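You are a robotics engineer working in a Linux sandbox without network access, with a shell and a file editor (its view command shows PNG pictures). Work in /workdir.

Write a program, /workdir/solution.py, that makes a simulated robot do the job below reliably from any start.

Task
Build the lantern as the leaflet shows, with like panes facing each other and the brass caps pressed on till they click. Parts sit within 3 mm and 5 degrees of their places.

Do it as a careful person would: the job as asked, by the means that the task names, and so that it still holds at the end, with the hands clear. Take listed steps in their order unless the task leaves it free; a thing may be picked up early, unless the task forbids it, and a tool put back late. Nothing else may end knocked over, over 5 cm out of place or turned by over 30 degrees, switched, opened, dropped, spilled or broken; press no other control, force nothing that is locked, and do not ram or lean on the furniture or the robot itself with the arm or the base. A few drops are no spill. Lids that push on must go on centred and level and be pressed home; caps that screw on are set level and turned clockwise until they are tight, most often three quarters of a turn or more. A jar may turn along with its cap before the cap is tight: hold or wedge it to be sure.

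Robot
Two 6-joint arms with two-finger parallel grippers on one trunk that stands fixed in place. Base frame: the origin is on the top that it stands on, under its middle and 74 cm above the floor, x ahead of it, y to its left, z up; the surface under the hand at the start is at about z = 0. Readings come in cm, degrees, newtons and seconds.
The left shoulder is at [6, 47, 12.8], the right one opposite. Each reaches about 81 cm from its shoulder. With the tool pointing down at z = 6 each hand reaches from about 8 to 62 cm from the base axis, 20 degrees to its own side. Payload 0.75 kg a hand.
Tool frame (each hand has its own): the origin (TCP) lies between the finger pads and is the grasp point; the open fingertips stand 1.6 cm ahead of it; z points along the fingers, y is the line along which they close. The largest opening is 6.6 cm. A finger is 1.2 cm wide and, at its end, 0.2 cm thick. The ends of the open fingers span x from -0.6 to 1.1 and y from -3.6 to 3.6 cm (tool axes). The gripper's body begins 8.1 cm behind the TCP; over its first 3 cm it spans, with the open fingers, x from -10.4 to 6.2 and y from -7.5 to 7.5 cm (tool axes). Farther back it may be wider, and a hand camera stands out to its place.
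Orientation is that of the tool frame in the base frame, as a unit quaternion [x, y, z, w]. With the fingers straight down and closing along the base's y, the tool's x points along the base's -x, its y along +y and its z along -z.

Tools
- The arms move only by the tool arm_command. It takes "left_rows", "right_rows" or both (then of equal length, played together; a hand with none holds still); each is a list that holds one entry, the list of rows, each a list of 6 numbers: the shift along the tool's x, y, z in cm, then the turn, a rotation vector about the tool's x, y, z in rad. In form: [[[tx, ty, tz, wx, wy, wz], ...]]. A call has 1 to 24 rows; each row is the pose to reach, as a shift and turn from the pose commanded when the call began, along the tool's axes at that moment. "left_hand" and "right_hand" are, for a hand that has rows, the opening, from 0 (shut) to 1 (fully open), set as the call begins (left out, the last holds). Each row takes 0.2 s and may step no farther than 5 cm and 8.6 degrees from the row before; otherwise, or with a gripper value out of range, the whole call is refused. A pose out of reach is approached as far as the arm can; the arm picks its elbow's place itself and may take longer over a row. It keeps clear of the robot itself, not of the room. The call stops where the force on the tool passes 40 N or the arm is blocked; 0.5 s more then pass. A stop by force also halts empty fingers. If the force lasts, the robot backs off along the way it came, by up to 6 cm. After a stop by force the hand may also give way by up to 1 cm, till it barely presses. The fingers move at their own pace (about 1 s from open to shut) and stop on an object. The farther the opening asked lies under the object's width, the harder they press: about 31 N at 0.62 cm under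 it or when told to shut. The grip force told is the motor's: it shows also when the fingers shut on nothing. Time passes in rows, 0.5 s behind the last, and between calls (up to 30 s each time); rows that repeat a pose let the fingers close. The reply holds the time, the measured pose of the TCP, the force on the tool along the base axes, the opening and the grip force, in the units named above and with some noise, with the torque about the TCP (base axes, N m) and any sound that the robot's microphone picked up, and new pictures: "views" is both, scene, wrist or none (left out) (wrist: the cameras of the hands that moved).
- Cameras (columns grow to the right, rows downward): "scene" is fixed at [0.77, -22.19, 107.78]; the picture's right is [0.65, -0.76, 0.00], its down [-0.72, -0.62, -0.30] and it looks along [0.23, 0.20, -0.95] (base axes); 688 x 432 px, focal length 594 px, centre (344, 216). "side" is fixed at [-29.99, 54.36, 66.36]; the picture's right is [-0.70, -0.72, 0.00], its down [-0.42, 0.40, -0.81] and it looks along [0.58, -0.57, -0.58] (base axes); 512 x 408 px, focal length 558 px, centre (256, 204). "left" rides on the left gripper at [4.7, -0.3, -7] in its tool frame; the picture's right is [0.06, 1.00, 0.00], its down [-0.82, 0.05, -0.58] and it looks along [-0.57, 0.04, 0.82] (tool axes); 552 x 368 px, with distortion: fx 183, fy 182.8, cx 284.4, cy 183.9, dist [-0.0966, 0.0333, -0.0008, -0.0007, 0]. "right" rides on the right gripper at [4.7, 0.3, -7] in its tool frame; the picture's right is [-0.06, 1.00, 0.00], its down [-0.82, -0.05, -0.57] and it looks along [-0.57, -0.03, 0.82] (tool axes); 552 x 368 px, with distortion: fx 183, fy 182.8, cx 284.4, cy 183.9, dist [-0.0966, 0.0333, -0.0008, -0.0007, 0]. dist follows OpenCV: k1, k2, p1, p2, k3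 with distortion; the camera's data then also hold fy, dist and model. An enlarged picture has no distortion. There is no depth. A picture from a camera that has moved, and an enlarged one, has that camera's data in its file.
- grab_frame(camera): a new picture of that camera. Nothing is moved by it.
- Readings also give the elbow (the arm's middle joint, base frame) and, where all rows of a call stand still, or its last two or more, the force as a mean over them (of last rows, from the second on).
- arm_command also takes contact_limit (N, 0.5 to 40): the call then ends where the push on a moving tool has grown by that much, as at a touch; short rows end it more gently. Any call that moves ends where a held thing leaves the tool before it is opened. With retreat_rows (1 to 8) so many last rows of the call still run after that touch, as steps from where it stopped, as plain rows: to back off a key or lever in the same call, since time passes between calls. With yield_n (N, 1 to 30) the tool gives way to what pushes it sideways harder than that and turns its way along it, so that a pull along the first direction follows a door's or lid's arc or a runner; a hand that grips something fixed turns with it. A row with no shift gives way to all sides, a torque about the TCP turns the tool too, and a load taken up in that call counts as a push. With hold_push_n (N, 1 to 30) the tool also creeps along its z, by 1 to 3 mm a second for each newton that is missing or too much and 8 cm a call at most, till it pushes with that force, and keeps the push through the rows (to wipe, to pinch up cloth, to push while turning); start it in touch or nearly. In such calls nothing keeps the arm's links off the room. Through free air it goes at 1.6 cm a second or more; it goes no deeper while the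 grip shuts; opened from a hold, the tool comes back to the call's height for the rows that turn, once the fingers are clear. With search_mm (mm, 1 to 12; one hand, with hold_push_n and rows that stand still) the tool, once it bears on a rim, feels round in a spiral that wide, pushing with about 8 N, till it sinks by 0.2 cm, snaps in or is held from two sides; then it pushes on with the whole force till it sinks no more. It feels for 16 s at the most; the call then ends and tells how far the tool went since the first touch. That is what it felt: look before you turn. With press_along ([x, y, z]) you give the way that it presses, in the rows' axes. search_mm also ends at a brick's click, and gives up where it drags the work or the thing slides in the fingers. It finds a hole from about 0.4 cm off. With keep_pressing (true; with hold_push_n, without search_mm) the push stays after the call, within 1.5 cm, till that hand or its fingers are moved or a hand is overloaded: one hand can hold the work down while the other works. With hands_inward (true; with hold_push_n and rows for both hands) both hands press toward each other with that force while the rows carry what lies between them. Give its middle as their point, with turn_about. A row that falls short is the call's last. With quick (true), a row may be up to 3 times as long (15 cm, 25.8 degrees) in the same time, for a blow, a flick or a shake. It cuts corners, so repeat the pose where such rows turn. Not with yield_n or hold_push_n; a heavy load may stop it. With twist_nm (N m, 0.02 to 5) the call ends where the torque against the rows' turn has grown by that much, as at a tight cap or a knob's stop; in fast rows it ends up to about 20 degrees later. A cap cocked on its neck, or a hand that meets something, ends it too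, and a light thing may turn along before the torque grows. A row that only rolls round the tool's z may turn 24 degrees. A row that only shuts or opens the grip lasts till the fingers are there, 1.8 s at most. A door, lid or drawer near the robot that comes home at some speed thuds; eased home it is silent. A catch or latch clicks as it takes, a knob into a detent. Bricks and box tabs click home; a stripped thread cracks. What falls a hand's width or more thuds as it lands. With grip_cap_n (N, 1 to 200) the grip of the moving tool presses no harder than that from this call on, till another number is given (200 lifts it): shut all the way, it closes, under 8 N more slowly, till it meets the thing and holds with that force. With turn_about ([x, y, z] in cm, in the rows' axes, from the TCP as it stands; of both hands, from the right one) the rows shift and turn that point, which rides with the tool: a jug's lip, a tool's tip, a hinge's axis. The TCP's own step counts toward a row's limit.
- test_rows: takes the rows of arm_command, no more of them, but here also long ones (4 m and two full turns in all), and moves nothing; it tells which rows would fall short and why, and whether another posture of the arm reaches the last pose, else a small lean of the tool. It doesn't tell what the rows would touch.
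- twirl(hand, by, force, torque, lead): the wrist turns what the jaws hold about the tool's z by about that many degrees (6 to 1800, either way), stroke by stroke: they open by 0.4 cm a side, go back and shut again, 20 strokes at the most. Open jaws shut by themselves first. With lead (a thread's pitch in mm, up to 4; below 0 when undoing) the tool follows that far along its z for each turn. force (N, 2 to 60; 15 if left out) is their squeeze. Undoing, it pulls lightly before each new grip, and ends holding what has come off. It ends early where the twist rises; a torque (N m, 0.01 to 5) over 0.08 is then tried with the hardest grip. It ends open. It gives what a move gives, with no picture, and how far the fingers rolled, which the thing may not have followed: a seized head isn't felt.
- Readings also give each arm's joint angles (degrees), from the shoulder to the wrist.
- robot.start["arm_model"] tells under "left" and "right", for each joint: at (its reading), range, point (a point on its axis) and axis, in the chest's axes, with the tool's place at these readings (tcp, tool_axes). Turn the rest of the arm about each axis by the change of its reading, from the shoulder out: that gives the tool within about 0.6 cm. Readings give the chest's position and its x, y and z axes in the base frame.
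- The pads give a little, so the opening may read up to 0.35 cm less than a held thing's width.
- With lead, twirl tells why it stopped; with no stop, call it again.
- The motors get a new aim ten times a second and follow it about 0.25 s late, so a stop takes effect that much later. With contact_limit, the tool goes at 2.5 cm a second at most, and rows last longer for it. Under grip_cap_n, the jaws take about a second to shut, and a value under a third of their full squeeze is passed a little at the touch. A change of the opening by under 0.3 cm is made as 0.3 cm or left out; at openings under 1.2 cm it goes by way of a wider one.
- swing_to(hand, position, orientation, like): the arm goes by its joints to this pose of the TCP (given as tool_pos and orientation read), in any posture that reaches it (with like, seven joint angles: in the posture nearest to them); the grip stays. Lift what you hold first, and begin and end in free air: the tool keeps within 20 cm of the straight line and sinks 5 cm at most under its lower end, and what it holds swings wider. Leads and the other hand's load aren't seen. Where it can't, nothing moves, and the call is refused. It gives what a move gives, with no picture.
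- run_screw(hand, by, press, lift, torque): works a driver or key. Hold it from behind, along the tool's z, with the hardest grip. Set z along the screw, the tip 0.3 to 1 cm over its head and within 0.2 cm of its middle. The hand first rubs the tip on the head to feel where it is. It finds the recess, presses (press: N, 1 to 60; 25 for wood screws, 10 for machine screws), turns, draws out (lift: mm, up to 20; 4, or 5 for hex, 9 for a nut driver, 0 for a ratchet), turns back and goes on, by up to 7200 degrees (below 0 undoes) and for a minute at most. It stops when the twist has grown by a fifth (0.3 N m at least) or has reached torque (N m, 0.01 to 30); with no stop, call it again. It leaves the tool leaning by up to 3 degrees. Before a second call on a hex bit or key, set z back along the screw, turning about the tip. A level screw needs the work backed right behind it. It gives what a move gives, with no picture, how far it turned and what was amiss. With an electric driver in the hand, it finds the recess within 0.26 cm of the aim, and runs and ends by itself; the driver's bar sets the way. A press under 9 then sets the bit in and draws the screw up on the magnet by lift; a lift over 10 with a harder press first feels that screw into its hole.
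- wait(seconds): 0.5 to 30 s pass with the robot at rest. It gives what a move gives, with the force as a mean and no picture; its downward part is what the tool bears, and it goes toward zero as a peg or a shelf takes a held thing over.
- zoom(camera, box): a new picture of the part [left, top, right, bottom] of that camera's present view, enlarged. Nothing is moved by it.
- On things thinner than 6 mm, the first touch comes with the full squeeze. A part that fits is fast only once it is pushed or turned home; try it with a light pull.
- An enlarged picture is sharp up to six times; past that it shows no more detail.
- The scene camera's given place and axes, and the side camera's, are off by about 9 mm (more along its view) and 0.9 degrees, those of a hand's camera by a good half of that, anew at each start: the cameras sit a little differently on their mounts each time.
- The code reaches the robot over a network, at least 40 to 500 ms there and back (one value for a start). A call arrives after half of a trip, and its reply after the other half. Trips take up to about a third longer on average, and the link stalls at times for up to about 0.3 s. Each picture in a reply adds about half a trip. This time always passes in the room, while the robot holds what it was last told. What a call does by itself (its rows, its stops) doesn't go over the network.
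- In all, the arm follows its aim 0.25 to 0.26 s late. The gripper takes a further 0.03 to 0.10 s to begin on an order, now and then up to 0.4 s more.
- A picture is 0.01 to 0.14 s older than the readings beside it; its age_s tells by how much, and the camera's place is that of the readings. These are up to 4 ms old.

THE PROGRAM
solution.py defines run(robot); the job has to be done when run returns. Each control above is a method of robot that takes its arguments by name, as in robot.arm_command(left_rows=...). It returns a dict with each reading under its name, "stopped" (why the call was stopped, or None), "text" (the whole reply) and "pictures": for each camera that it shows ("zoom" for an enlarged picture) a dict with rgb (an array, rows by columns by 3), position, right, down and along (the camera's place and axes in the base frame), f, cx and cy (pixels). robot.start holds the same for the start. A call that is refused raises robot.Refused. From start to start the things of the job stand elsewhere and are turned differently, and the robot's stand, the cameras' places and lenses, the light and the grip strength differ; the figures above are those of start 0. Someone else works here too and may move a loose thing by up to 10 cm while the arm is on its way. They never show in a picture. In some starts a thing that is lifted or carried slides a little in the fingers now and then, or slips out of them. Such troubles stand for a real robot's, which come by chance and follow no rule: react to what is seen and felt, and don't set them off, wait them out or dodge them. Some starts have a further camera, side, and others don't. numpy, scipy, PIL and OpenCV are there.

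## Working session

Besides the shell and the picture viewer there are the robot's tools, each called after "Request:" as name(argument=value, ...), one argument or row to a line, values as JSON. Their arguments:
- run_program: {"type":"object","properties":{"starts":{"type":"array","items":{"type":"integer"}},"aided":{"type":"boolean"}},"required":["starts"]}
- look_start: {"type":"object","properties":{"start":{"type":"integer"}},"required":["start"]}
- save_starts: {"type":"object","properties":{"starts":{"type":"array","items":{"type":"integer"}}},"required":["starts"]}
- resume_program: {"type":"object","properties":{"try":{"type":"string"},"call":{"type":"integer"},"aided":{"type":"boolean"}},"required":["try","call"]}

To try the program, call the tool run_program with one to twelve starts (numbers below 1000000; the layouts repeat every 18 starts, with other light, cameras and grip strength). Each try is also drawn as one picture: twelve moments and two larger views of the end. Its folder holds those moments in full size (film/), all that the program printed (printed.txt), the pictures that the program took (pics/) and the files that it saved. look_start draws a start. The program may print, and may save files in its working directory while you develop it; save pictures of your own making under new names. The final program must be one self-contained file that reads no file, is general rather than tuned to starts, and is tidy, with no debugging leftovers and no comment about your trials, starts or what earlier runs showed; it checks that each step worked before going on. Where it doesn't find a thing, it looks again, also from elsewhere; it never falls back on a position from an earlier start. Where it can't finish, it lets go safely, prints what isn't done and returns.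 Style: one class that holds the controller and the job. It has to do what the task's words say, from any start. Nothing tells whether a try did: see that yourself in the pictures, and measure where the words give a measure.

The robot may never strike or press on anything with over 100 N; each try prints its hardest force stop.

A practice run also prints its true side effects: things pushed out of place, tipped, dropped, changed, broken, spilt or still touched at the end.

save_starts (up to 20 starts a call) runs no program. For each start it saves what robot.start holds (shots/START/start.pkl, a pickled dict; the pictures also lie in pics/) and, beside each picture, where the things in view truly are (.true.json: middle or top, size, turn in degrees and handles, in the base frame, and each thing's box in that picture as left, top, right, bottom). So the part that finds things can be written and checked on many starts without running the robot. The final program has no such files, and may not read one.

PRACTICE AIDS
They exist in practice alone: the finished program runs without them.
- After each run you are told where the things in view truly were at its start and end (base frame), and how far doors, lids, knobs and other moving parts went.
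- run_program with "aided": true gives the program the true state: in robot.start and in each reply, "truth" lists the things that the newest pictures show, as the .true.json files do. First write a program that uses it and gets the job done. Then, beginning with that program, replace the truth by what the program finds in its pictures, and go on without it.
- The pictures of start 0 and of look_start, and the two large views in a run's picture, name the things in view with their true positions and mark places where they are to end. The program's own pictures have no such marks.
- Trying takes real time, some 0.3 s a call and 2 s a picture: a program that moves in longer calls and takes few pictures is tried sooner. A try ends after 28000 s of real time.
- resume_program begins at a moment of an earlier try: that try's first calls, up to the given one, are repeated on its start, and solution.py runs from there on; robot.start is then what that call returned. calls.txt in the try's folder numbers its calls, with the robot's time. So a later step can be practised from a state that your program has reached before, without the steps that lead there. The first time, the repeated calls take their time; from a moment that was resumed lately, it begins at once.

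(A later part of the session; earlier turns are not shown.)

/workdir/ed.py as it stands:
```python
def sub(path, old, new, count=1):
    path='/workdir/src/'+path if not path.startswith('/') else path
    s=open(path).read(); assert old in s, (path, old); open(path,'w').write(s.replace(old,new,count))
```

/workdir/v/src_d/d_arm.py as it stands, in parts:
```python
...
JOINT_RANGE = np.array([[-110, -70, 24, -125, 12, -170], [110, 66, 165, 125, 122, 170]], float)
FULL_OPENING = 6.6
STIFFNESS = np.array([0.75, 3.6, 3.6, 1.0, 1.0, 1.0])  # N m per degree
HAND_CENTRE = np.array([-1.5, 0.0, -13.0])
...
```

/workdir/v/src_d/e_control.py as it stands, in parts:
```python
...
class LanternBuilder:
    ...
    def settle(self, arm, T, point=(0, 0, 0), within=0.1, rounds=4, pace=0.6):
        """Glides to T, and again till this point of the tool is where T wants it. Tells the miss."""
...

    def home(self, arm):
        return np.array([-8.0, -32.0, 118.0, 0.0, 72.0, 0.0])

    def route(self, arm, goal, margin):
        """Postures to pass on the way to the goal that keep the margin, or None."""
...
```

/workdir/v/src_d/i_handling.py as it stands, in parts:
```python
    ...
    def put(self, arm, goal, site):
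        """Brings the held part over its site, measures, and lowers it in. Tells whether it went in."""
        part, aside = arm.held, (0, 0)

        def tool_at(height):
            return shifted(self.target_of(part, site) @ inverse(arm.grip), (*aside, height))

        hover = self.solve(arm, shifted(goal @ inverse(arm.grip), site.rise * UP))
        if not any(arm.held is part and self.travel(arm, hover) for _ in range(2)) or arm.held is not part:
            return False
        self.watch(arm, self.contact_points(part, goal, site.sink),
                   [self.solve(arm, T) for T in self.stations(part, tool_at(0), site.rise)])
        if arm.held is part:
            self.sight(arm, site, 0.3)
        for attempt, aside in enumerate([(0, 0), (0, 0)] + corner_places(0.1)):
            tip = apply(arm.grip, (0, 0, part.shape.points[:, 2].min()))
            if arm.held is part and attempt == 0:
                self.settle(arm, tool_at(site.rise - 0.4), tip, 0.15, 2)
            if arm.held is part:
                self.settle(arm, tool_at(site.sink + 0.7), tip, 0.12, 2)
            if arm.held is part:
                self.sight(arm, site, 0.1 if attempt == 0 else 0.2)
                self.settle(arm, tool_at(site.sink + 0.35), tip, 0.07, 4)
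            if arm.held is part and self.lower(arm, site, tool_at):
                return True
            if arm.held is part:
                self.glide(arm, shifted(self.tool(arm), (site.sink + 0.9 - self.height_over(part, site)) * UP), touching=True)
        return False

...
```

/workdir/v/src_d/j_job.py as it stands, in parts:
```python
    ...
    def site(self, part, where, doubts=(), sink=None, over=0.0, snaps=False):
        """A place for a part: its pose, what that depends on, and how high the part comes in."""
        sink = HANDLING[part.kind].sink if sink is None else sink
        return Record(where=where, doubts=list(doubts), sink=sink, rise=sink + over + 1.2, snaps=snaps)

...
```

```bash
cd /workdir; cat > /tmp/e1.py <<'EOF'
from ed import sub
sub('i_handling.py','''                self.settle(arm, tool_at(site.sink + 0.35), tip, 0.07, 4)
''','''                if self.settle(arm, tool_at(site.sink + 0.35), tip, 0.07, 4) > 0.45:
                    break
''')
sub('e_control.py','''    def home(self, arm):
        return np.array([-8.0, -32.0, 118.0, 0.0, 72.0, 0.0])

''','')
sub('d_arm.py','''FULL_OPENING = 6.6
''','''HOME = np.array([-8.0, -32.0, 118.0, 0.0, 72.0, 0.0])
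FULL_OPENING = 6.6
''')
EOF
python3 /tmp/e1.py; sed -i -E 's/(self|me)\.home\((arm|other|a)\)/HOME/g' src/*.py x*.py t7.py t16.py; grep -n "HOME\|\.home" src/*.py | cut -c1-150; ./build.sh x5.py
```

```text
src/d_arm.py:6:HOME = np.array([-8.0, -32.0, 118.0, 0.0, 72.0, 0.0])
src/e_control.py:216:        ways += [[HOME], [raised(arm.q, 14, 0), HOME, raised(goal, 14, 0)]]
src/e_control.py:240:        if stops is None and abs(other.q - HOME).max() > 5:
src/e_control.py:241:            self.go_through(other, self.route(other, HOME, margin))
src/f_looking.py:208:        self.travel(arm, HOME)
src/g_finding.py:20:            self.travel(arm, HOME, opening=FULL_OPENING)
src/g_finding.py:31:                self.travel(arm, HOME)
src/h_planning.py:116:                self.travel(other, HOME)
src/j_job.py:158:            self.travel(arm, HOME, 5.0, FULL_OPENING)
src/j_job.py:251:            self.travel(arm, HOME)
2141 solution.py
```

Request:
run_program(
  starts=[221,222,223,224,225,226,227,228,229,230,231,232],
)

```text
start 221: the program ran to its end; ended at 1182 s after 576 calls; force stops 0; side effects: none; picture: runs/040_start221/film.png
truly, at the start (base frame, cm): battery candle middle [8.0, -6.5, 2.0], turned -95.0 degrees; grooved post middle [37.0, 33.0, 8.8], turned -90.0 degrees; grooved post middle [37.0, 26.5, 8.8], turned -90.0 degrees; grooved post middle [37.0, 20.0, 8.8], turned -90.0 degrees; grooved post middle [37.0, 13.5, 8.8], turned -90.0 degrees; orange resin pane middle [36.0, -19.5, 6.6], turned 0.0 degrees; teal resin pane middle [36.0, -25.7, 6.6], turned 0.0 degrees; orange resin pane middle [36.0, -31.9, 6.6], turned 0.0 degrees; teal resin pane middle [36.0, -38.1, 6.6], turned 0.0 degrees; lantern top frame middle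 [23.0, 25.0, 3.0], turned -90.0 degrees; lantern lid middle [12.0, -26.9, 2.9], turned -174.0 degrees; brass cap middle [29.5, 11.5, 2.4], turned -91.0 degrees; brass cap middle [23.2, -26.8, 2.4], turned 150.0 degrees; brass cap middle [39.0, 4.0, 2.4], turned -52.0 degrees; brass cap middle [18.2, -5.8, 2.5], turned -21.0 degrees; lantern base middle [28.5, -3.0, 2.9], turned -90.0 degrees
truly, at the end (base frame, cm): battery candle middle [28.5, -2.9, 5.5], turned 25.0 degrees; grooved post middle [23.5, 2.0, 9.8], turned -90.0 degrees; grooved post middle [33.6, -8.0, 9.8], turned 89.0 degrees; grooved post middle [33.5, 2.0, 9.8], turned -180.0 degrees; grooved post middle [23.5, -8.0, 9.8], turned 1.0 degrees; orange resin pane middle [28.5, 2.0, 9.4], turned -1.0 degrees; teal resin pane middle [33.6, -2.9, 9.4], turned 90.0 degrees; orange resin pane middle [28.5, -7.9, 9.4], turned 0.0 degrees; teal resin pane middle [23.6, -2.9, 9.4], turned 90.0 degrees; lantern top frame middle [28.5, -2.9, 15.4], turned 90.0 degrees; lantern lid middle [28.5, -2.9, 17.4], turned 111.0 degrees; brass cap middle [33.5, 2.0, 17.1], turned -151.0 degrees; brass cap middle [23.5, -8.0, 17.1], turned 102.0 degrees; brass cap middle [23.5, 2.0, 17.1], turned 71.0 degrees; brass cap middle [33.6, -8.0, 17.1], turned 38.0 degrees; red t-shirt middle [56.7, 37.7, 3.1], its own corners (two of the hem, then the upper outer ends) [[64.5, 38.4, 0.1], [57.3, 37.4, 0.1], [51.6, 47.8, 0.1], [62.1, 30.2, 0.1]], the middle of its top edge [48.3, 40.1, 0.5], 20% lying open
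['The lantern is built.'] snaps 4 cpu 384

start 222: the program ran to its end; ended at 1229 s after 655 calls; force stops 0; side effects: none; picture: runs/040_start222/film.png
truly, at the start (base frame, cm): battery candle middle [28.3, 6.3, 4.4], turned 30.0 degrees; grooved post middle [42.0, 28.0, 8.8], turned -90.0 degrees; grooved post middle [42.0, 21.5, 8.8], turned -90.0 degrees; grooved post middle [42.0, 15.0, 8.8], turned -90.0 degrees; grooved post middle [42.0, 8.5, 8.8], turned -90.0 degrees; orange resin pane middle [41.0, -24.5, 6.6], turned 0.0 degrees; teal resin pane middle [41.0, -30.7, 6.6], turned 0.0 degrees; orange resin pane middle [41.0, -36.9, 6.6], turned 0.0 degrees; teal resin pane middle [41.0, -43.1, 6.6], turned 0.0 degrees; lantern top frame middle [28.0, 20.0, 3.0], turned -90.0 degrees; lantern lid middle [28.9, -39.8, 3.5], turned -56.0 degrees; brass cap middle [47.6, -39.4, 2.4], turned -97.0 degrees; brass cap middle [17.4, -5.2, 1.0], turned -121.0 degrees; brass cap middle [44.4, -5.0, 2.4], turned 99.0 degrees; brass cap middle [23.0, -13.3, 2.4], turned 17.0 degrees; lantern base middle [33.5, -8.0, 2.9], turned -90.0 degrees
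truly, at the end (base frame, cm): battery candle middle [33.5, -7.9, 5.5], turned 149.0 degrees; grooved post middle [38.5, -13.0, 9.8], turned 90.0 degrees; grooved post middle [28.5, -3.0, 9.8], turned -90.0 degrees; grooved post middle [38.5, -3.0, 9.8], turned -180.0 degrees; grooved post middle [28.5, -13.0, 9.8], turned 0.0 degrees; orange resin pane middle [33.5, -3.0, 9.4], turned 0.0 degrees; teal resin pane middle [38.5, -8.0, 9.4], turned 90.0 degrees; orange resin pane middle [33.5, -13.0, 9.4], turned 0.0 degrees; teal resin pane middle [28.6, -7.9, 9.4], turned 90.0 degrees; lantern top frame middle [33.6, -7.9, 15.4], turned 90.0 degrees; lantern lid middle [33.6, -7.9, 17.4], turned 28.0 degrees; brass cap middle [28.5, -13.0, 17.1], turned -87.0 degrees; brass cap middle [38.5, -13.0, 17.1], turned -92.0 degrees; brass cap middle [28.5, -3.0, 17.1], turned -86.0 degrees; brass cap middle [38.5, -3.0, 17.1], turned 34.0 degrees; red t-shirt middle [61.7, 32.7, 3.1], its own corners (two of the hem, then the upper outer ends) [[69.5, 33.4, 0.1], [62.3, 32.4, 0.1], [56.7, 42.8, 0.1], [67.1, 25.2, 0.1]], the middle of its top edge [53.3, 35.1, 0.5], 20% lying open
['The lantern is built.'] snaps 4 cpu 336

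start 223: the program ran to its end; ended at 1233 s after 588 calls; force stops 0; side effects: none; picture: runs/040_start223/film.png
truly, at the start (base frame, cm): battery candle middle [9.8, -0.8, 3.0], turned 45.0 degrees; grooved post middle [37.0, 28.0, 8.8], turned -90.0 degrees; grooved post middle [37.0, 21.5, 8.8], turned -90.0 degrees; grooved post middle [37.0, 15.0, 8.8], turned -90.0 degrees; grooved post middle [37.0, 8.5, 8.8], turned -90.0 degrees; orange resin pane middle [36.0, -24.5, 6.6], turned 0.0 degrees; teal resin pane middle [36.0, -30.7, 6.6], turned 0.0 degrees; orange resin pane middle [36.0, -36.9, 6.6], turned 0.0 degrees; teal resin pane middle [36.0, -43.1, 6.6], turned 0.0 degrees; lantern top frame middle [23.0, 20.0, 3.0], turned -90.0 degrees; lantern lid middle [38.9, -49.7, 3.0], turned 168.0 degrees; brass cap middle [39.1, -20.9, 2.4], turned 59.0 degrees; brass cap middle [17.6, -33.6, 2.4], turned 125.0 degrees; brass cap middle [9.7, -30.3, 1.0], turned 112.0 degrees; brass cap middle [11.2, -35.4, 1.0], turned 148.0 degrees; lantern base middle [28.5, -8.0, 2.9], turned -90.0 degrees
truly, at the end (base frame, cm): battery candle middle [28.5, -7.9, 5.5], turned 135.0 degrees; grooved post middle [23.5, -13.0, 9.8], turned 2.0 degrees; grooved post middle [23.5, -3.0, 9.8], turned -90.0 degrees; grooved post middle [33.5, -3.0, 9.8], turned -180.0 degrees; grooved post middle [33.5, -13.0, 9.8], turned 90.0 degrees; orange resin pane middle [28.5, -3.0, 9.4], turned 0.0 degrees; teal resin pane middle [33.5, -7.9, 9.4], turned 90.0 degrees; orange resin pane middle [28.6, -13.0, 9.4], turned 0.0 degrees; teal resin pane middle [23.5, -7.9, 9.4], turned 90.0 degrees; lantern top frame middle [28.5, -8.0, 15.4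], turned 90.0 degrees; lantern lid middle [28.5, -7.9, 17.4], turned -38.0 degrees; brass cap middle [33.5, -13.0, 17.1], turned -39.0 degrees; brass cap middle [33.5, -3.0, 17.1], turned -117.0 degrees; brass cap middle [23.5, -3.0, 17.1], turned 5.0 degrees; brass cap middle [23.5, -13.0, 17.1], turned -85.0 degrees; teal pen blank middle [60.5, 54.0, 1.0], turned 90.0 degrees
['The lantern is built.'] snaps 4 cpu 248

start 224: the program ran to its end; ended at 1168 s after 593 calls; force stops 0; side effects: none; picture: runs/040_start224/film.png
truly, at the start (base frame, cm): battery candle middle [14.2, -16.1, 4.4], turned -111.0 degrees; grooved post middle [37.0, 28.0, 8.8], turned -90.0 degrees; grooved post middle [37.0, 21.5, 8.8], turned -90.0 degrees; grooved post middle [37.0, 15.0, 8.8], turned -90.0 degrees; grooved post middle [37.0, 8.5, 8.8], turned -90.0 degrees; orange resin pane middle [36.0, -24.5, 6.6], turned 0.0 degrees; teal resin pane middle [36.0, -30.7, 6.6], turned 0.0 degrees; orange resin pane middle [36.0, -36.9, 6.6], turned 0.0 degrees; teal resin pane middle [36.0, -43.1, 6.6], turned 0.0 degrees; lantern top frame middle [23.0, 20.0, 3.0], turned -90.0 degrees; lantern lid middle [11.8, -33.3, 2.9], turned -169.0 degrees; brass cap middle [45.6, -36.3, 1.0], turned 120.0 degrees; brass cap middle [29.0, -32.7, 2.4], turned -44.0 degrees; brass cap middle [29.4, 10.7, 2.4], turned -47.0 degrees; brass cap middle [17.9, -9.8, 2.4], turned -1.0 degrees; lantern base middle [28.5, -8.0, 2.9], turned -90.0 degrees
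truly, at the end (base frame, cm): battery candle middle [28.5, -7.9, 5.5], turned -111.0 degrees; grooved post middle [23.5, -13.0, 9.8], turned 1.0 degrees; grooved post middle [23.5, -3.0, 9.8], turned -90.0 degrees; grooved post middle [33.5, -2.9, 9.8], turned -180.0 degrees; grooved post middle [33.5, -12.9, 9.8], turned 90.0 degrees; orange resin pane middle [28.6, -3.0, 9.4], turned 0.0 degrees; teal resin pane middle [33.6, -8.0, 9.4], turned 90.0 degrees; orange resin pane middle [28.6, -12.9, 9.4], turned 0.0 degrees; teal resin pane middle [23.5, -8.0, 9.4], turned 90.0 degrees; lantern top frame middle [28.5, -7.9, 15.4], turned -180.0 degrees; lantern lid middle [28.5, -7.9, 17.4], turned -131.0 degrees; brass cap middle [23.5, -13.0, 17.1], turned -34.0 degrees; brass cap middle [33.5, -12.9, 17.1], turned 49.0 degrees; brass cap middle [23.5, -3.0, 17.1], turned 138.0 degrees; brass cap middle [33.5, -2.9, 17.1], turned -28.0 degrees; red t-shirt middle [56.7, 32.7, 3.1], its own corners (two of the hem, then the upper outer ends) [[64.5, 33.4, 0.1], [57.3, 32.4, 0.1], [51.7, 42.8, 0.1], [62.1, 25.2, 0.1]], the middle of its top edge [48.3, 35.1, 0.5], 20% lying open
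['The lantern is built.'] snaps 4 cpu 306

start 225: the program ran to its end; ended at 989 s after 531 calls; force stops 0; side effects: none; picture: runs/040_start225/film.png
truly, at the start (base frame, cm): battery candle middle [10.1, 3.4, 3.0], turned -50.0 degrees; grooved post middle [37.0, 33.0, 8.8], turned -90.0 degrees; grooved post middle [37.0, 26.5, 8.8], turned -90.0 degrees; grooved post middle [37.0, 20.0, 8.8], turned -90.0 degrees; grooved post middle [37.0, 13.5, 8.8], turned -90.0 degrees; orange resin pane middle [36.0, -19.5, 6.6], turned 0.0 degrees; teal resin pane middle [36.0, -25.7, 6.6], turned 0.0 degrees; orange resin pane middle [36.0, -31.9, 6.6], turned 0.0 degrees; teal resin pane middle [36.0, -38.1, 6.6], turned 0.0 degrees; lantern top frame middle [23.0, 25.0, 3.0], turned -90.0 degrees; lantern lid middle [24.5, -37.9, 3.5], turned -144.0 degrees; brass cap middle [22.0, -22.6, 2.4], turned 14.0 degrees; brass cap middle [12.2, -17.5, 1.0], turned -13.0 degrees; brass cap middle [18.0, -0.9, 2.4], turned 6.0 degrees; brass cap middle [36.2, -44.8, 1.0], turned 125.0 degrees; lantern base middle [28.5, -3.0, 2.9], turned -90.0 degrees
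truly, at the end (base frame, cm): battery candle middle [28.5, -2.9, 5.5], turned -25.0 degrees; grooved post middle [23.5, 2.1, 9.8], turned -90.0 degrees; grooved post middle [33.5, 2.0, 9.8], turned 180.0 degrees; grooved post middle [33.5, -8.0, 9.8], turned 90.0 degrees; grooved post middle [23.5, -8.0, 9.8], turned 1.0 degrees; orange resin pane middle [28.5, 2.0, 9.4], turned 0.0 degrees; teal resin pane middle [33.5, -2.9, 9.4], turned 90.0 degrees; orange resin pane middle [28.5, -7.9, 9.4], turned 0.0 degrees; teal resin pane middle [23.5, -2.9, 9.4], turned 90.0 degrees; lantern top frame middle [28.5, -2.9, 15.4], turned -90.0 degrees; lantern lid middle [28.6, -3.0, 17.4], turned 151.0 degrees; brass cap middle [33.5, -8.0, 17.1], turned 65.0 degrees; brass cap middle [23.5, 2.1, 17.1], turned 20.0 degrees; brass cap middle [33.5, 2.0, 17.1], turned 38.0 degrees; brass cap middle [23.5, -8.0, 17.1], turned -69.0 degrees; red t-shirt middle [56.8, 37.7, 3.1], its own corners (two of the hem, then the upper outer ends) [[64.5, 38.4, 0.1], [57.3, 37.4, 0.1], [51.7, 47.8, 0.1], [62.2, 30.2, 0.1]], the middle of its top edge [48.3, 40.1, 0.5], 20% lying open
['The lantern is built.'] snaps 4 cpu 276

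start 226: the program ran to its end; ended at 1052 s after 555 calls; force stops 0; side effects: none; picture: runs/040_start226/film.png
truly, at the start (base frame, cm): battery candle middle [27.9, 13.6, 4.4], turned 134.0 degrees; grooved post middle [37.0, 33.0, 8.8], turned -90.0 degrees; grooved post middle [37.0, 26.5, 8.8], turned -90.0 degrees; grooved post middle [37.0, 20.0, 8.8], turned -90.0 degrees; grooved post middle [37.0, 13.5, 8.8], turned -90.0 degrees; orange resin pane middle [36.0, -19.5, 6.6], turned 0.0 degrees; teal resin pane middle [36.0, -25.7, 6.6], turned 0.0 degrees; orange resin pane middle [36.0, -31.9, 6.6], turned 0.0 degrees; teal resin pane middle [36.0, -38.1, 6.6], turned 0.0 degrees; lantern top frame middle [23.0, 25.0, 3.0], turned -90.0 degrees; lantern lid middle [11.1, -31.5, 2.8], turned 86.0 degrees; brass cap middle [39.1, 5.6, 2.4], turned 177.0 degrees; brass cap middle [9.1, -18.8, 0.9], turned -79.0 degrees; brass cap middle [21.0, -42.2, 2.4], turned 147.0 degrees; brass cap middle [46.3, -26.7, 1.0], turned -75.0 degrees; lantern base middle [28.5, -3.0, 2.9], turned -90.0 degrees
truly, at the end (base frame, cm): battery candle middle [28.5, -3.0, 5.5], turned 137.0 degrees; grooved post middle [23.5, 2.0, 9.8], turned -90.0 degrees; grooved post middle [33.5, -8.0, 9.8], turned 90.0 degrees; grooved post middle [33.5, 2.1, 9.8], turned -180.0 degrees; grooved post middle [23.5, -8.0, 9.8], turned 1.0 degrees; orange resin pane middle [28.6, 2.1, 9.4], turned 0.0 degrees; teal resin pane middle [33.6, -2.9, 9.4], turned 90.0 degrees; orange resin pane middle [28.6, -7.9, 9.4], turned 0.0 degrees; teal resin pane middle [23.5, -3.0, 9.4], turned 90.0 degrees; lantern top frame middle [28.5, -2.9, 15.4], turned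 -90.0 degrees; lantern lid middle [28.5, -2.9, 17.4], turned -95.0 degrees; brass cap middle [23.5, 2.0, 17.1], turned 178.0 degrees; brass cap middle [33.5, 2.1, 17.1], turned -9.0 degrees; brass cap middle [23.5, -8.0, 17.1], turned 166.0 degrees; brass cap middle [33.5, -8.0, 17.1], turned -43.0 degrees; red t-shirt middle [56.7, 37.7, 3.1], its own corners (two of the hem, then the upper outer ends) [[64.5, 38.4, 0.1], [57.3, 37.4, 0.1], [51.6, 47.8, 0.1], [62.1, 30.2, 0.1]], the middle of its top edge [48.3, 40.1, 0.5], 20% lying open
['The lantern is built.'] snaps 4 cpu 256

start 227: the program ran to its end; ended at 1055 s after 532 calls; force stops 0; side effects: none; picture: runs/040_start227/film.png
truly, at the start (base frame, cm): battery candle middle [21.6, -2.1, 4.4], turned -148.0 degrees; grooved post middle [42.0, 33.0, 8.8], turned -90.0 degrees; grooved post middle [42.0, 26.5, 8.8], turned -90.0 degrees; grooved post middle [42.0, 20.0, 8.8], turned -90.0 degrees; grooved post middle [42.0, 13.5, 8.8], turned -90.0 degrees; orange resin pane middle [41.0, -19.5, 6.6], turned 0.0 degrees; teal resin pane middle [41.0, -25.7, 6.6], turned 0.0 degrees; orange resin pane middle [41.0, -31.9, 6.6], turned 0.0 degrees; teal resin pane middle [41.0, -38.1, 6.6], turned 0.0 degrees; lantern top frame middle [28.0, 25.0, 3.0], turned -90.0 degrees; lantern lid middle [13.6, -14.6, 2.1], turned 97.0 degrees; brass cap middle [45.7, -45.0, 1.0], turned -135.0 degrees; brass cap middle [33.8, -30.6, 2.4], turned 174.0 degrees; brass cap middle [36.3, -13.1, 2.5], turned -126.0 degrees; brass cap middle [49.5, -32.0, 1.0], turned -111.0 degrees; lantern base middle [33.5, -3.0, 2.9], turned -90.0 degrees
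truly, at the end (base frame, cm): battery candle middle [33.5, -2.9, 5.5], turned -133.0 degrees; grooved post middle [28.5, 2.1, 9.8], turned -90.0 degrees; grooved post middle [38.6, -8.0, 9.8], turned 90.0 degrees; grooved post middle [28.5, -8.0, 9.8], turned 1.0 degrees; grooved post middle [38.5, 2.1, 9.8], turned -180.0 degrees; orange resin pane middle [33.6, 2.0, 9.4], turned 0.0 degrees; teal resin pane middle [38.5, -2.9, 9.4], turned 90.0 degrees; orange resin pane middle [33.5, -8.0, 9.4], turned 0.0 degrees; teal resin pane middle [28.5, -3.0, 9.4], turned 90.0 degrees; lantern top frame middle [33.6, -2.9, 15.4], turned 90.0 degrees; lantern lid middle [33.5, -2.9, 17.4], turned 5.0 degrees; brass cap middle [28.5, 2.1, 17.1], turned -136.0 degrees; brass cap middle [38.6, -8.0, 17.1], turned -65.0 degrees; brass cap middle [38.5, 2.1, 17.1], turned 178.0 degrees; brass cap middle [28.5, -8.0, 17.1], turned -67.0 degrees; red t-shirt middle [61.7, 37.7, 3.1], its own corners (two of the hem, then the upper outer ends) [[69.5, 38.4, 0.1], [62.3, 37.4, 0.1], [56.6, 47.8, 0.1], [67.1, 30.2, 0.1]], the middle of its top edge [53.3, 40.1, 0.5], 20% lying open
['The lantern is built.'] snaps 4 cpu 252

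start 228: the program ran to its end; ended at 1148 s after 520 calls; force stops 0; side effects: none; picture: runs/040_start228/film.png
truly, at the start (base frame, cm): battery candle middle [17.4, 4.7, 4.5], turned 93.0 degrees; grooved post middle [37.0, 33.0, 8.8], turned -90.0 degrees; grooved post middle [37.0, 26.5, 8.8], turned -90.0 degrees; grooved post middle [37.0, 20.0, 8.8], turned -90.0 degrees; grooved post middle [37.0, 13.5, 8.8], turned -90.0 degrees; orange resin pane middle [36.0, -19.5, 6.6], turned 0.0 degrees; teal resin pane middle [36.0, -25.7, 6.6], turned 0.0 degrees; orange resin pane middle [36.0, -31.9, 6.6], turned 0.0 degrees; teal resin pane middle [36.0, -38.1, 6.6], turned 0.0 degrees; lantern top frame middle [23.0, 25.0, 3.0], turned -90.0 degrees; lantern lid middle [9.4, -18.4, 2.1], turned -169.0 degrees; brass cap middle [27.0, -31.9, 2.4], turned -27.0 degrees; brass cap middle [28.1, -25.2, 2.4], turned 178.0 degrees; brass cap middle [11.4, -2.3, 1.0], turned -123.0 degrees; brass cap middle [25.4, -47.6, 0.9], turned 168.0 degrees; lantern base middle [28.5, -3.0, 2.9], turned -90.0 degrees
truly, at the end (base frame, cm): battery candle middle [28.5, -2.9, 5.5], turned 140.0 degrees; grooved post middle [23.5, 2.0, 9.8], turned -90.0 degrees; grooved post middle [33.5, 2.0, 9.8], turned -180.0 degrees; grooved post middle [33.5, -8.0, 9.8], turned 90.0 degrees; grooved post middle [23.5, -8.0, 9.8], turned 1.0 degrees; orange resin pane middle [28.5, 2.0, 9.4], turned 0.0 degrees; teal resin pane middle [33.6, -2.9, 9.4], turned 90.0 degrees; orange resin pane middle [28.6, -7.9, 9.4], turned 0.0 degrees; teal resin pane middle [23.5, -2.9, 9.4], turned 90.0 degrees; lantern top frame middle [28.5, -3.0, 15.4],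 turned 90.0 degrees; lantern lid middle [28.5, -2.9, 17.4], turned -140.0 degrees; brass cap middle [23.5, -8.0, 17.1], turned 33.0 degrees; brass cap middle [33.5, -8.0, 17.1], turned -126.0 degrees; brass cap middle [23.5, 2.0, 17.1], turned 19.0 degrees; brass cap middle [33.5, 2.0, 17.1], turned 124.0 degrees; red t-shirt middle [56.8, 37.7, 3.1], its own corners (two of the hem, then the upper outer ends) [[64.5, 38.4, 0.1], [57.3, 37.4, 0.1], [51.7, 47.8, 0.1], [62.2, 30.2, 0.1]], the middle of its top edge [48.3, 40.1, 0.5], 20% lying open
['The lantern is built.'] snaps 4 cpu 250

start 229: the program ran to its end; ended at 1124 s after 602 calls; force stops 0; side effects: none; picture: runs/040_start229/film.png
truly, at the start (base frame, cm): battery candle middle [15.1, -7.8, 3.0], turned -64.0 degrees; grooved post middle [42.0, 28.0, 8.8], turned -90.0 degrees; grooved post middle [42.0, 21.5, 8.8], turned -90.0 degrees; grooved post middle [42.0, 15.0, 8.8], turned -90.0 degrees; grooved post middle [42.0, 8.5, 8.8], turned -90.0 degrees; orange resin pane middle [41.0, -24.5, 6.6], turned 0.0 degrees; teal resin pane middle [41.0, -30.7, 6.6], turned 0.0 degrees; orange resin pane middle [41.0, -36.9, 6.6], turned 0.0 degrees; teal resin pane middle [41.0, -43.1, 6.6], turned 0.0 degrees; lantern top frame middle [28.0, 20.0, 3.0], turned -90.0 degrees; lantern lid middle [26.1, -43.4, 3.5], turned -106.0 degrees; brass cap middle [26.3, 4.7, 2.4], turned 80.0 degrees; brass cap middle [23.7, -6.6, 2.5], turned -40.0 degrees; brass cap middle [13.5, -32.0, 0.9], turned 86.0 degrees; brass cap middle [50.0, -44.5, 1.0], turned -168.0 degrees; lantern base middle [33.5, -8.0, 2.9], turned -90.0 degrees
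truly, at the end (base frame, cm): battery candle middle [33.5, -7.9, 5.5], turned -41.0 degrees; grooved post middle [38.5, -13.0, 9.8], turned 90.0 degrees; grooved post middle [28.5, -13.0, 9.8], turned 0.0 degrees; grooved post middle [28.5, -3.0, 9.8], turned -90.0 degrees; grooved post middle [38.5, -3.0, 9.8], turned 180.0 degrees; orange resin pane middle [33.5, -3.0, 9.4], turned 0.0 degrees; teal resin pane middle [38.5, -7.9, 9.4], turned 90.0 degrees; orange resin pane middle [33.6, -13.0, 9.4], turned 0.0 degrees; teal resin pane middle [28.5, -8.0, 9.4], turned 90.0 degrees; lantern top frame middle [33.5, -8.0, 15.4], turned 90.0 degrees; lantern lid middle [33.5, -8.0, 17.4], turned -76.0 degrees; brass cap middle [28.5, -3.0, 17.1], turned 169.0 degrees; brass cap middle [28.5, -13.0, 17.1], turned 169.0 degrees; brass cap middle [38.5, -3.0, 17.1], turned 89.0 degrees; brass cap middle [38.5, -13.0, 17.1], turned -2.0 degrees; red t-shirt middle [61.8, 32.7, 3.1], its own corners (two of the hem, then the upper outer ends) [[69.5, 33.4, 0.1], [62.3, 32.4, 0.1], [56.7, 42.8, 0.1], [67.2, 25.2, 0.1]], the middle of its top edge [53.3, 35.1, 0.5], 20% lying open
['The lantern is built.'] snaps 4 cpu 275

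start 230: the program ran to its end; ended at 1225 s after 553 calls; force stops 0; side effects: none; picture: runs/040_start230/film.png
truly, at the start (base frame, cm): battery candle middle [19.7, -5.1, 3.0], turned -178.0 degrees; grooved post middle [47.0, 33.0, 8.8], turned -90.0 degrees; grooved post middle [47.0, 26.5, 8.8], turned -90.0 degrees; grooved post middle [47.0, 20.0, 8.8], turned -90.0 degrees; grooved post middle [47.0, 13.5, 8.8], turned -90.0 degrees; orange resin pane middle [46.0, -19.5, 6.6], turned 0.0 degrees; teal resin pane middle [46.0, -25.7, 6.6], turned 0.0 degrees; orange resin pane middle [46.0, -31.9, 6.6], turned 0.0 degrees; teal resin pane middle [46.0, -38.1, 6.6], turned 0.0 degrees; lantern top frame middle [33.0, 25.0, 3.0], turned -90.0 degrees; lantern lid middle [25.9, -37.1, 3.5], turned -127.0 degrees; brass cap middle [19.4, -13.0, 1.0], turned 88.0 degrees; brass cap middle [45.2, -45.4, 1.0], turned 60.0 degrees; brass cap middle [21.0, -26.2, 1.0], turned 5.0 degrees; brass cap middle [23.1, -12.0, 1.0], turned 177.0 degrees; lantern base middle [38.5, -3.0, 2.9], turned -90.0 degrees
truly, at the end (base frame, cm): battery candle middle [38.6, -3.0, 5.5], turned -163.0 degrees; grooved post middle [43.6, -7.9, 9.8], turned 90.0 degrees; grooved post middle [33.5, -8.0, 9.8], turned 0.0 degrees; grooved post middle [33.5, 2.1, 9.8], turned -89.0 degrees; grooved post middle [43.5, 2.1, 9.8], turned 180.0 degrees; orange resin pane middle [38.5, 2.0, 9.4], turned 0.0 degrees; teal resin pane middle [43.5, -2.9, 9.4], turned 91.0 degrees; orange resin pane middle [38.6, -7.9, 9.4], turned 0.0 degrees; teal resin pane middle [33.5, -2.9, 9.4], turned 90.0 degrees; lantern top frame middle [38.5, -2.9, 15.4],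 turned 90.0 degrees; lantern lid middle [38.6, -3.0, 17.4], turned 144.0 degrees; brass cap middle [33.5, 2.1, 17.1], turned -167.0 degrees; brass cap middle [33.5, -8.0, 17.1], turned 110.0 degrees; brass cap middle [43.6, -7.9, 17.1], turned 143.0 degrees; brass cap middle [43.5, 2.1, 17.1], turned -137.0 degrees; red t-shirt middle [66.7, 37.7, 3.1], its own corners (two of the hem, then the upper outer ends) [[74.5, 38.4, 0.1], [67.3, 37.4, 0.1], [61.6, 47.8, 0.1], [72.1, 30.2, 0.1]], the middle of its top edge [58.3, 40.1, 0.5], 20% lying open
['The lantern is built.'] snaps 4 cpu 358

start 231: the program ran to its end; ended at 1139 s after 598 calls; force stops 0; side effects: none; picture: runs/040_start231/film.png
truly, at the start (base frame, cm): battery candle middle [29.7, 12.2, 4.4], turned 36.0 degrees; grooved post middle [37.0, 33.0, 8.8], turned -90.0 degrees; grooved post middle [37.0, 26.5, 8.8], turned -90.0 degrees; grooved post middle [37.0, 20.0, 8.8], turned -90.0 degrees; grooved post middle [37.0, 13.5, 8.8], turned -90.0 degrees; orange resin pane middle [36.0, -19.5, 6.6], turned 0.0 degrees; teal resin pane middle [36.0, -25.7, 6.6], turned 0.0 degrees; orange resin pane middle [36.0, -31.9, 6.6], turned 0.0 degrees; teal resin pane middle [36.0, -38.1, 6.6], turned 0.0 degrees; lantern top frame middle [23.0, 25.0, 3.0], turned -90.0 degrees; lantern lid middle [31.9, -46.3, 2.4], turned 117.0 degrees; brass cap middle [17.3, -37.7, 2.4], turned 56.0 degrees; brass cap middle [44.4, -32.7, 1.0], turned 131.0 degrees; brass cap middle [28.9, -27.4, 2.4], turned -22.0 degrees; brass cap middle [24.9, -26.3, 2.4], turned -22.0 degrees; lantern base middle [28.5, -3.0, 2.9], turned -90.0 degrees
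truly, at the end (base frame, cm): battery candle middle [28.6, -3.0, 5.5], turned -162.0 degrees; grooved post middle [23.5, 2.0, 9.8], turned -90.0 degrees; grooved post middle [33.5, -8.0, 9.8], turned 89.0 degrees; grooved post middle [33.5, 2.0, 9.8], turned -180.0 degrees; grooved post middle [23.5, -8.0, 9.8], turned 0.0 degrees; orange resin pane middle [28.5, 2.0, 9.4], turned 0.0 degrees; teal resin pane middle [33.6, -3.0, 9.4], turned 90.0 degrees; orange resin pane middle [28.5, -7.9, 9.4], turned 0.0 degrees; teal resin pane middle [23.5, -2.9, 9.4], turned 90.0 degrees; lantern top frame middle [28.5, -3.0, 15.4], turned 90.0 degrees; lantern lid middle [28.6, -3.0, 17.4], turned -119.0 degrees; brass cap middle [23.5, 2.0, 17.1], turned -52.0 degrees; brass cap middle [33.5, -8.0, 17.1], turned -174.0 degrees; brass cap middle [33.5, 2.0, 17.1], turned -145.0 degrees; brass cap middle [23.5, -8.0, 17.1], turned 78.0 degrees; red t-shirt middle [56.7, 37.7, 3.1], its own corners (two of the hem, then the upper outer ends) [[64.5, 38.4, 0.1], [57.3, 37.4, 0.1], [51.6, 47.8, 0.1], [62.1, 30.2, 0.1]], the middle of its top edge [48.3, 40.1, 0.5], 20% lying open
['The lantern is built.'] snaps 4 cpu 245

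start 232: the program ran to its end; ended at 1484 s after 647 calls; force stops 0; side effects: none; picture: runs/040_start232/film.png
truly, at the start (base frame, cm): battery candle middle [30.2, -21.1, 4.4], turned -48.0 degrees; grooved post middle [47.0, 33.0, 8.8], turned -90.0 degrees; grooved post middle [47.0, 26.5, 8.8], turned -90.0 degrees; grooved post middle [47.0, 20.0, 8.8], turned -90.0 degrees; grooved post middle [47.0, 13.5, 8.8], turned -90.0 degrees; orange resin pane middle [46.0, -19.5, 6.6], turned 0.0 degrees; teal resin pane middle [46.0, -25.7, 6.6], turned 0.0 degrees; orange resin pane middle [46.0, -31.9, 6.6], turned 0.0 degrees; teal resin pane middle [46.0, -38.1, 6.6], turned 0.0 degrees; lantern top frame middle [33.0, 25.0, 3.0], turned -90.0 degrees; lantern lid middle [22.9, -37.8, 3.2], turned -103.0 degrees; brass cap middle [24.4, -20.9, 2.4], turned 78.0 degrees; brass cap middle [49.4, -48.5, 0.9], turned 1.0 degrees; brass cap middle [28.5, -3.6, 2.5], turned -45.0 degrees; brass cap middle [41.5, 10.1, 2.4], turned -42.0 degrees; lantern base middle [38.5, -3.0, 2.9], turned -90.0 degrees
truly, at the end (base frame, cm): battery candle middle [38.5, -3.0, 5.5], turned -60.0 degrees; grooved post middle [43.6, -7.9, 9.8], turned 90.0 degrees; grooved post middle [33.6, -8.0, 9.8], turned 0.0 degrees; grooved post middle [33.5, 2.0, 9.8], turned -90.0 degrees; grooved post middle [43.5, 2.1, 9.8], turned -179.0 degrees; orange resin pane middle [38.5, 2.1, 9.4], turned 0.0 degrees; teal resin pane middle [43.6, -2.9, 9.4], turned 90.0 degrees; orange resin pane middle [38.6, -7.9, 9.4], turned 1.0 degrees; teal resin pane middle [33.5, -3.0, 9.4], turned 90.0 degrees; lantern top frame middle [38.5, -2.9, 15.4],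 turned -90.0 degrees; lantern lid middle [38.5, -2.8, 17.4], turned 77.0 degrees; brass cap middle [33.6, -8.0, 17.1], turned 104.0 degrees; brass cap middle [43.6, -7.9, 17.1], turned 106.0 degrees; brass cap middle [43.5, 2.1, 17.1], turned -60.0 degrees; brass cap middle [33.5, 2.0, 17.1], turned -64.0 degrees; red t-shirt middle [66.8, 37.7, 3.1], its own corners (two of the hem, then the upper outer ends) [[74.5, 38.4, 0.1], [67.3, 37.4, 0.1], [61.7, 47.8, 0.1], [72.2, 30.2, 0.1]], the middle of its top edge [58.3, 40.1, 0.5], 20% lying open
['The lantern is built.'] snaps 4 cpu 301
```

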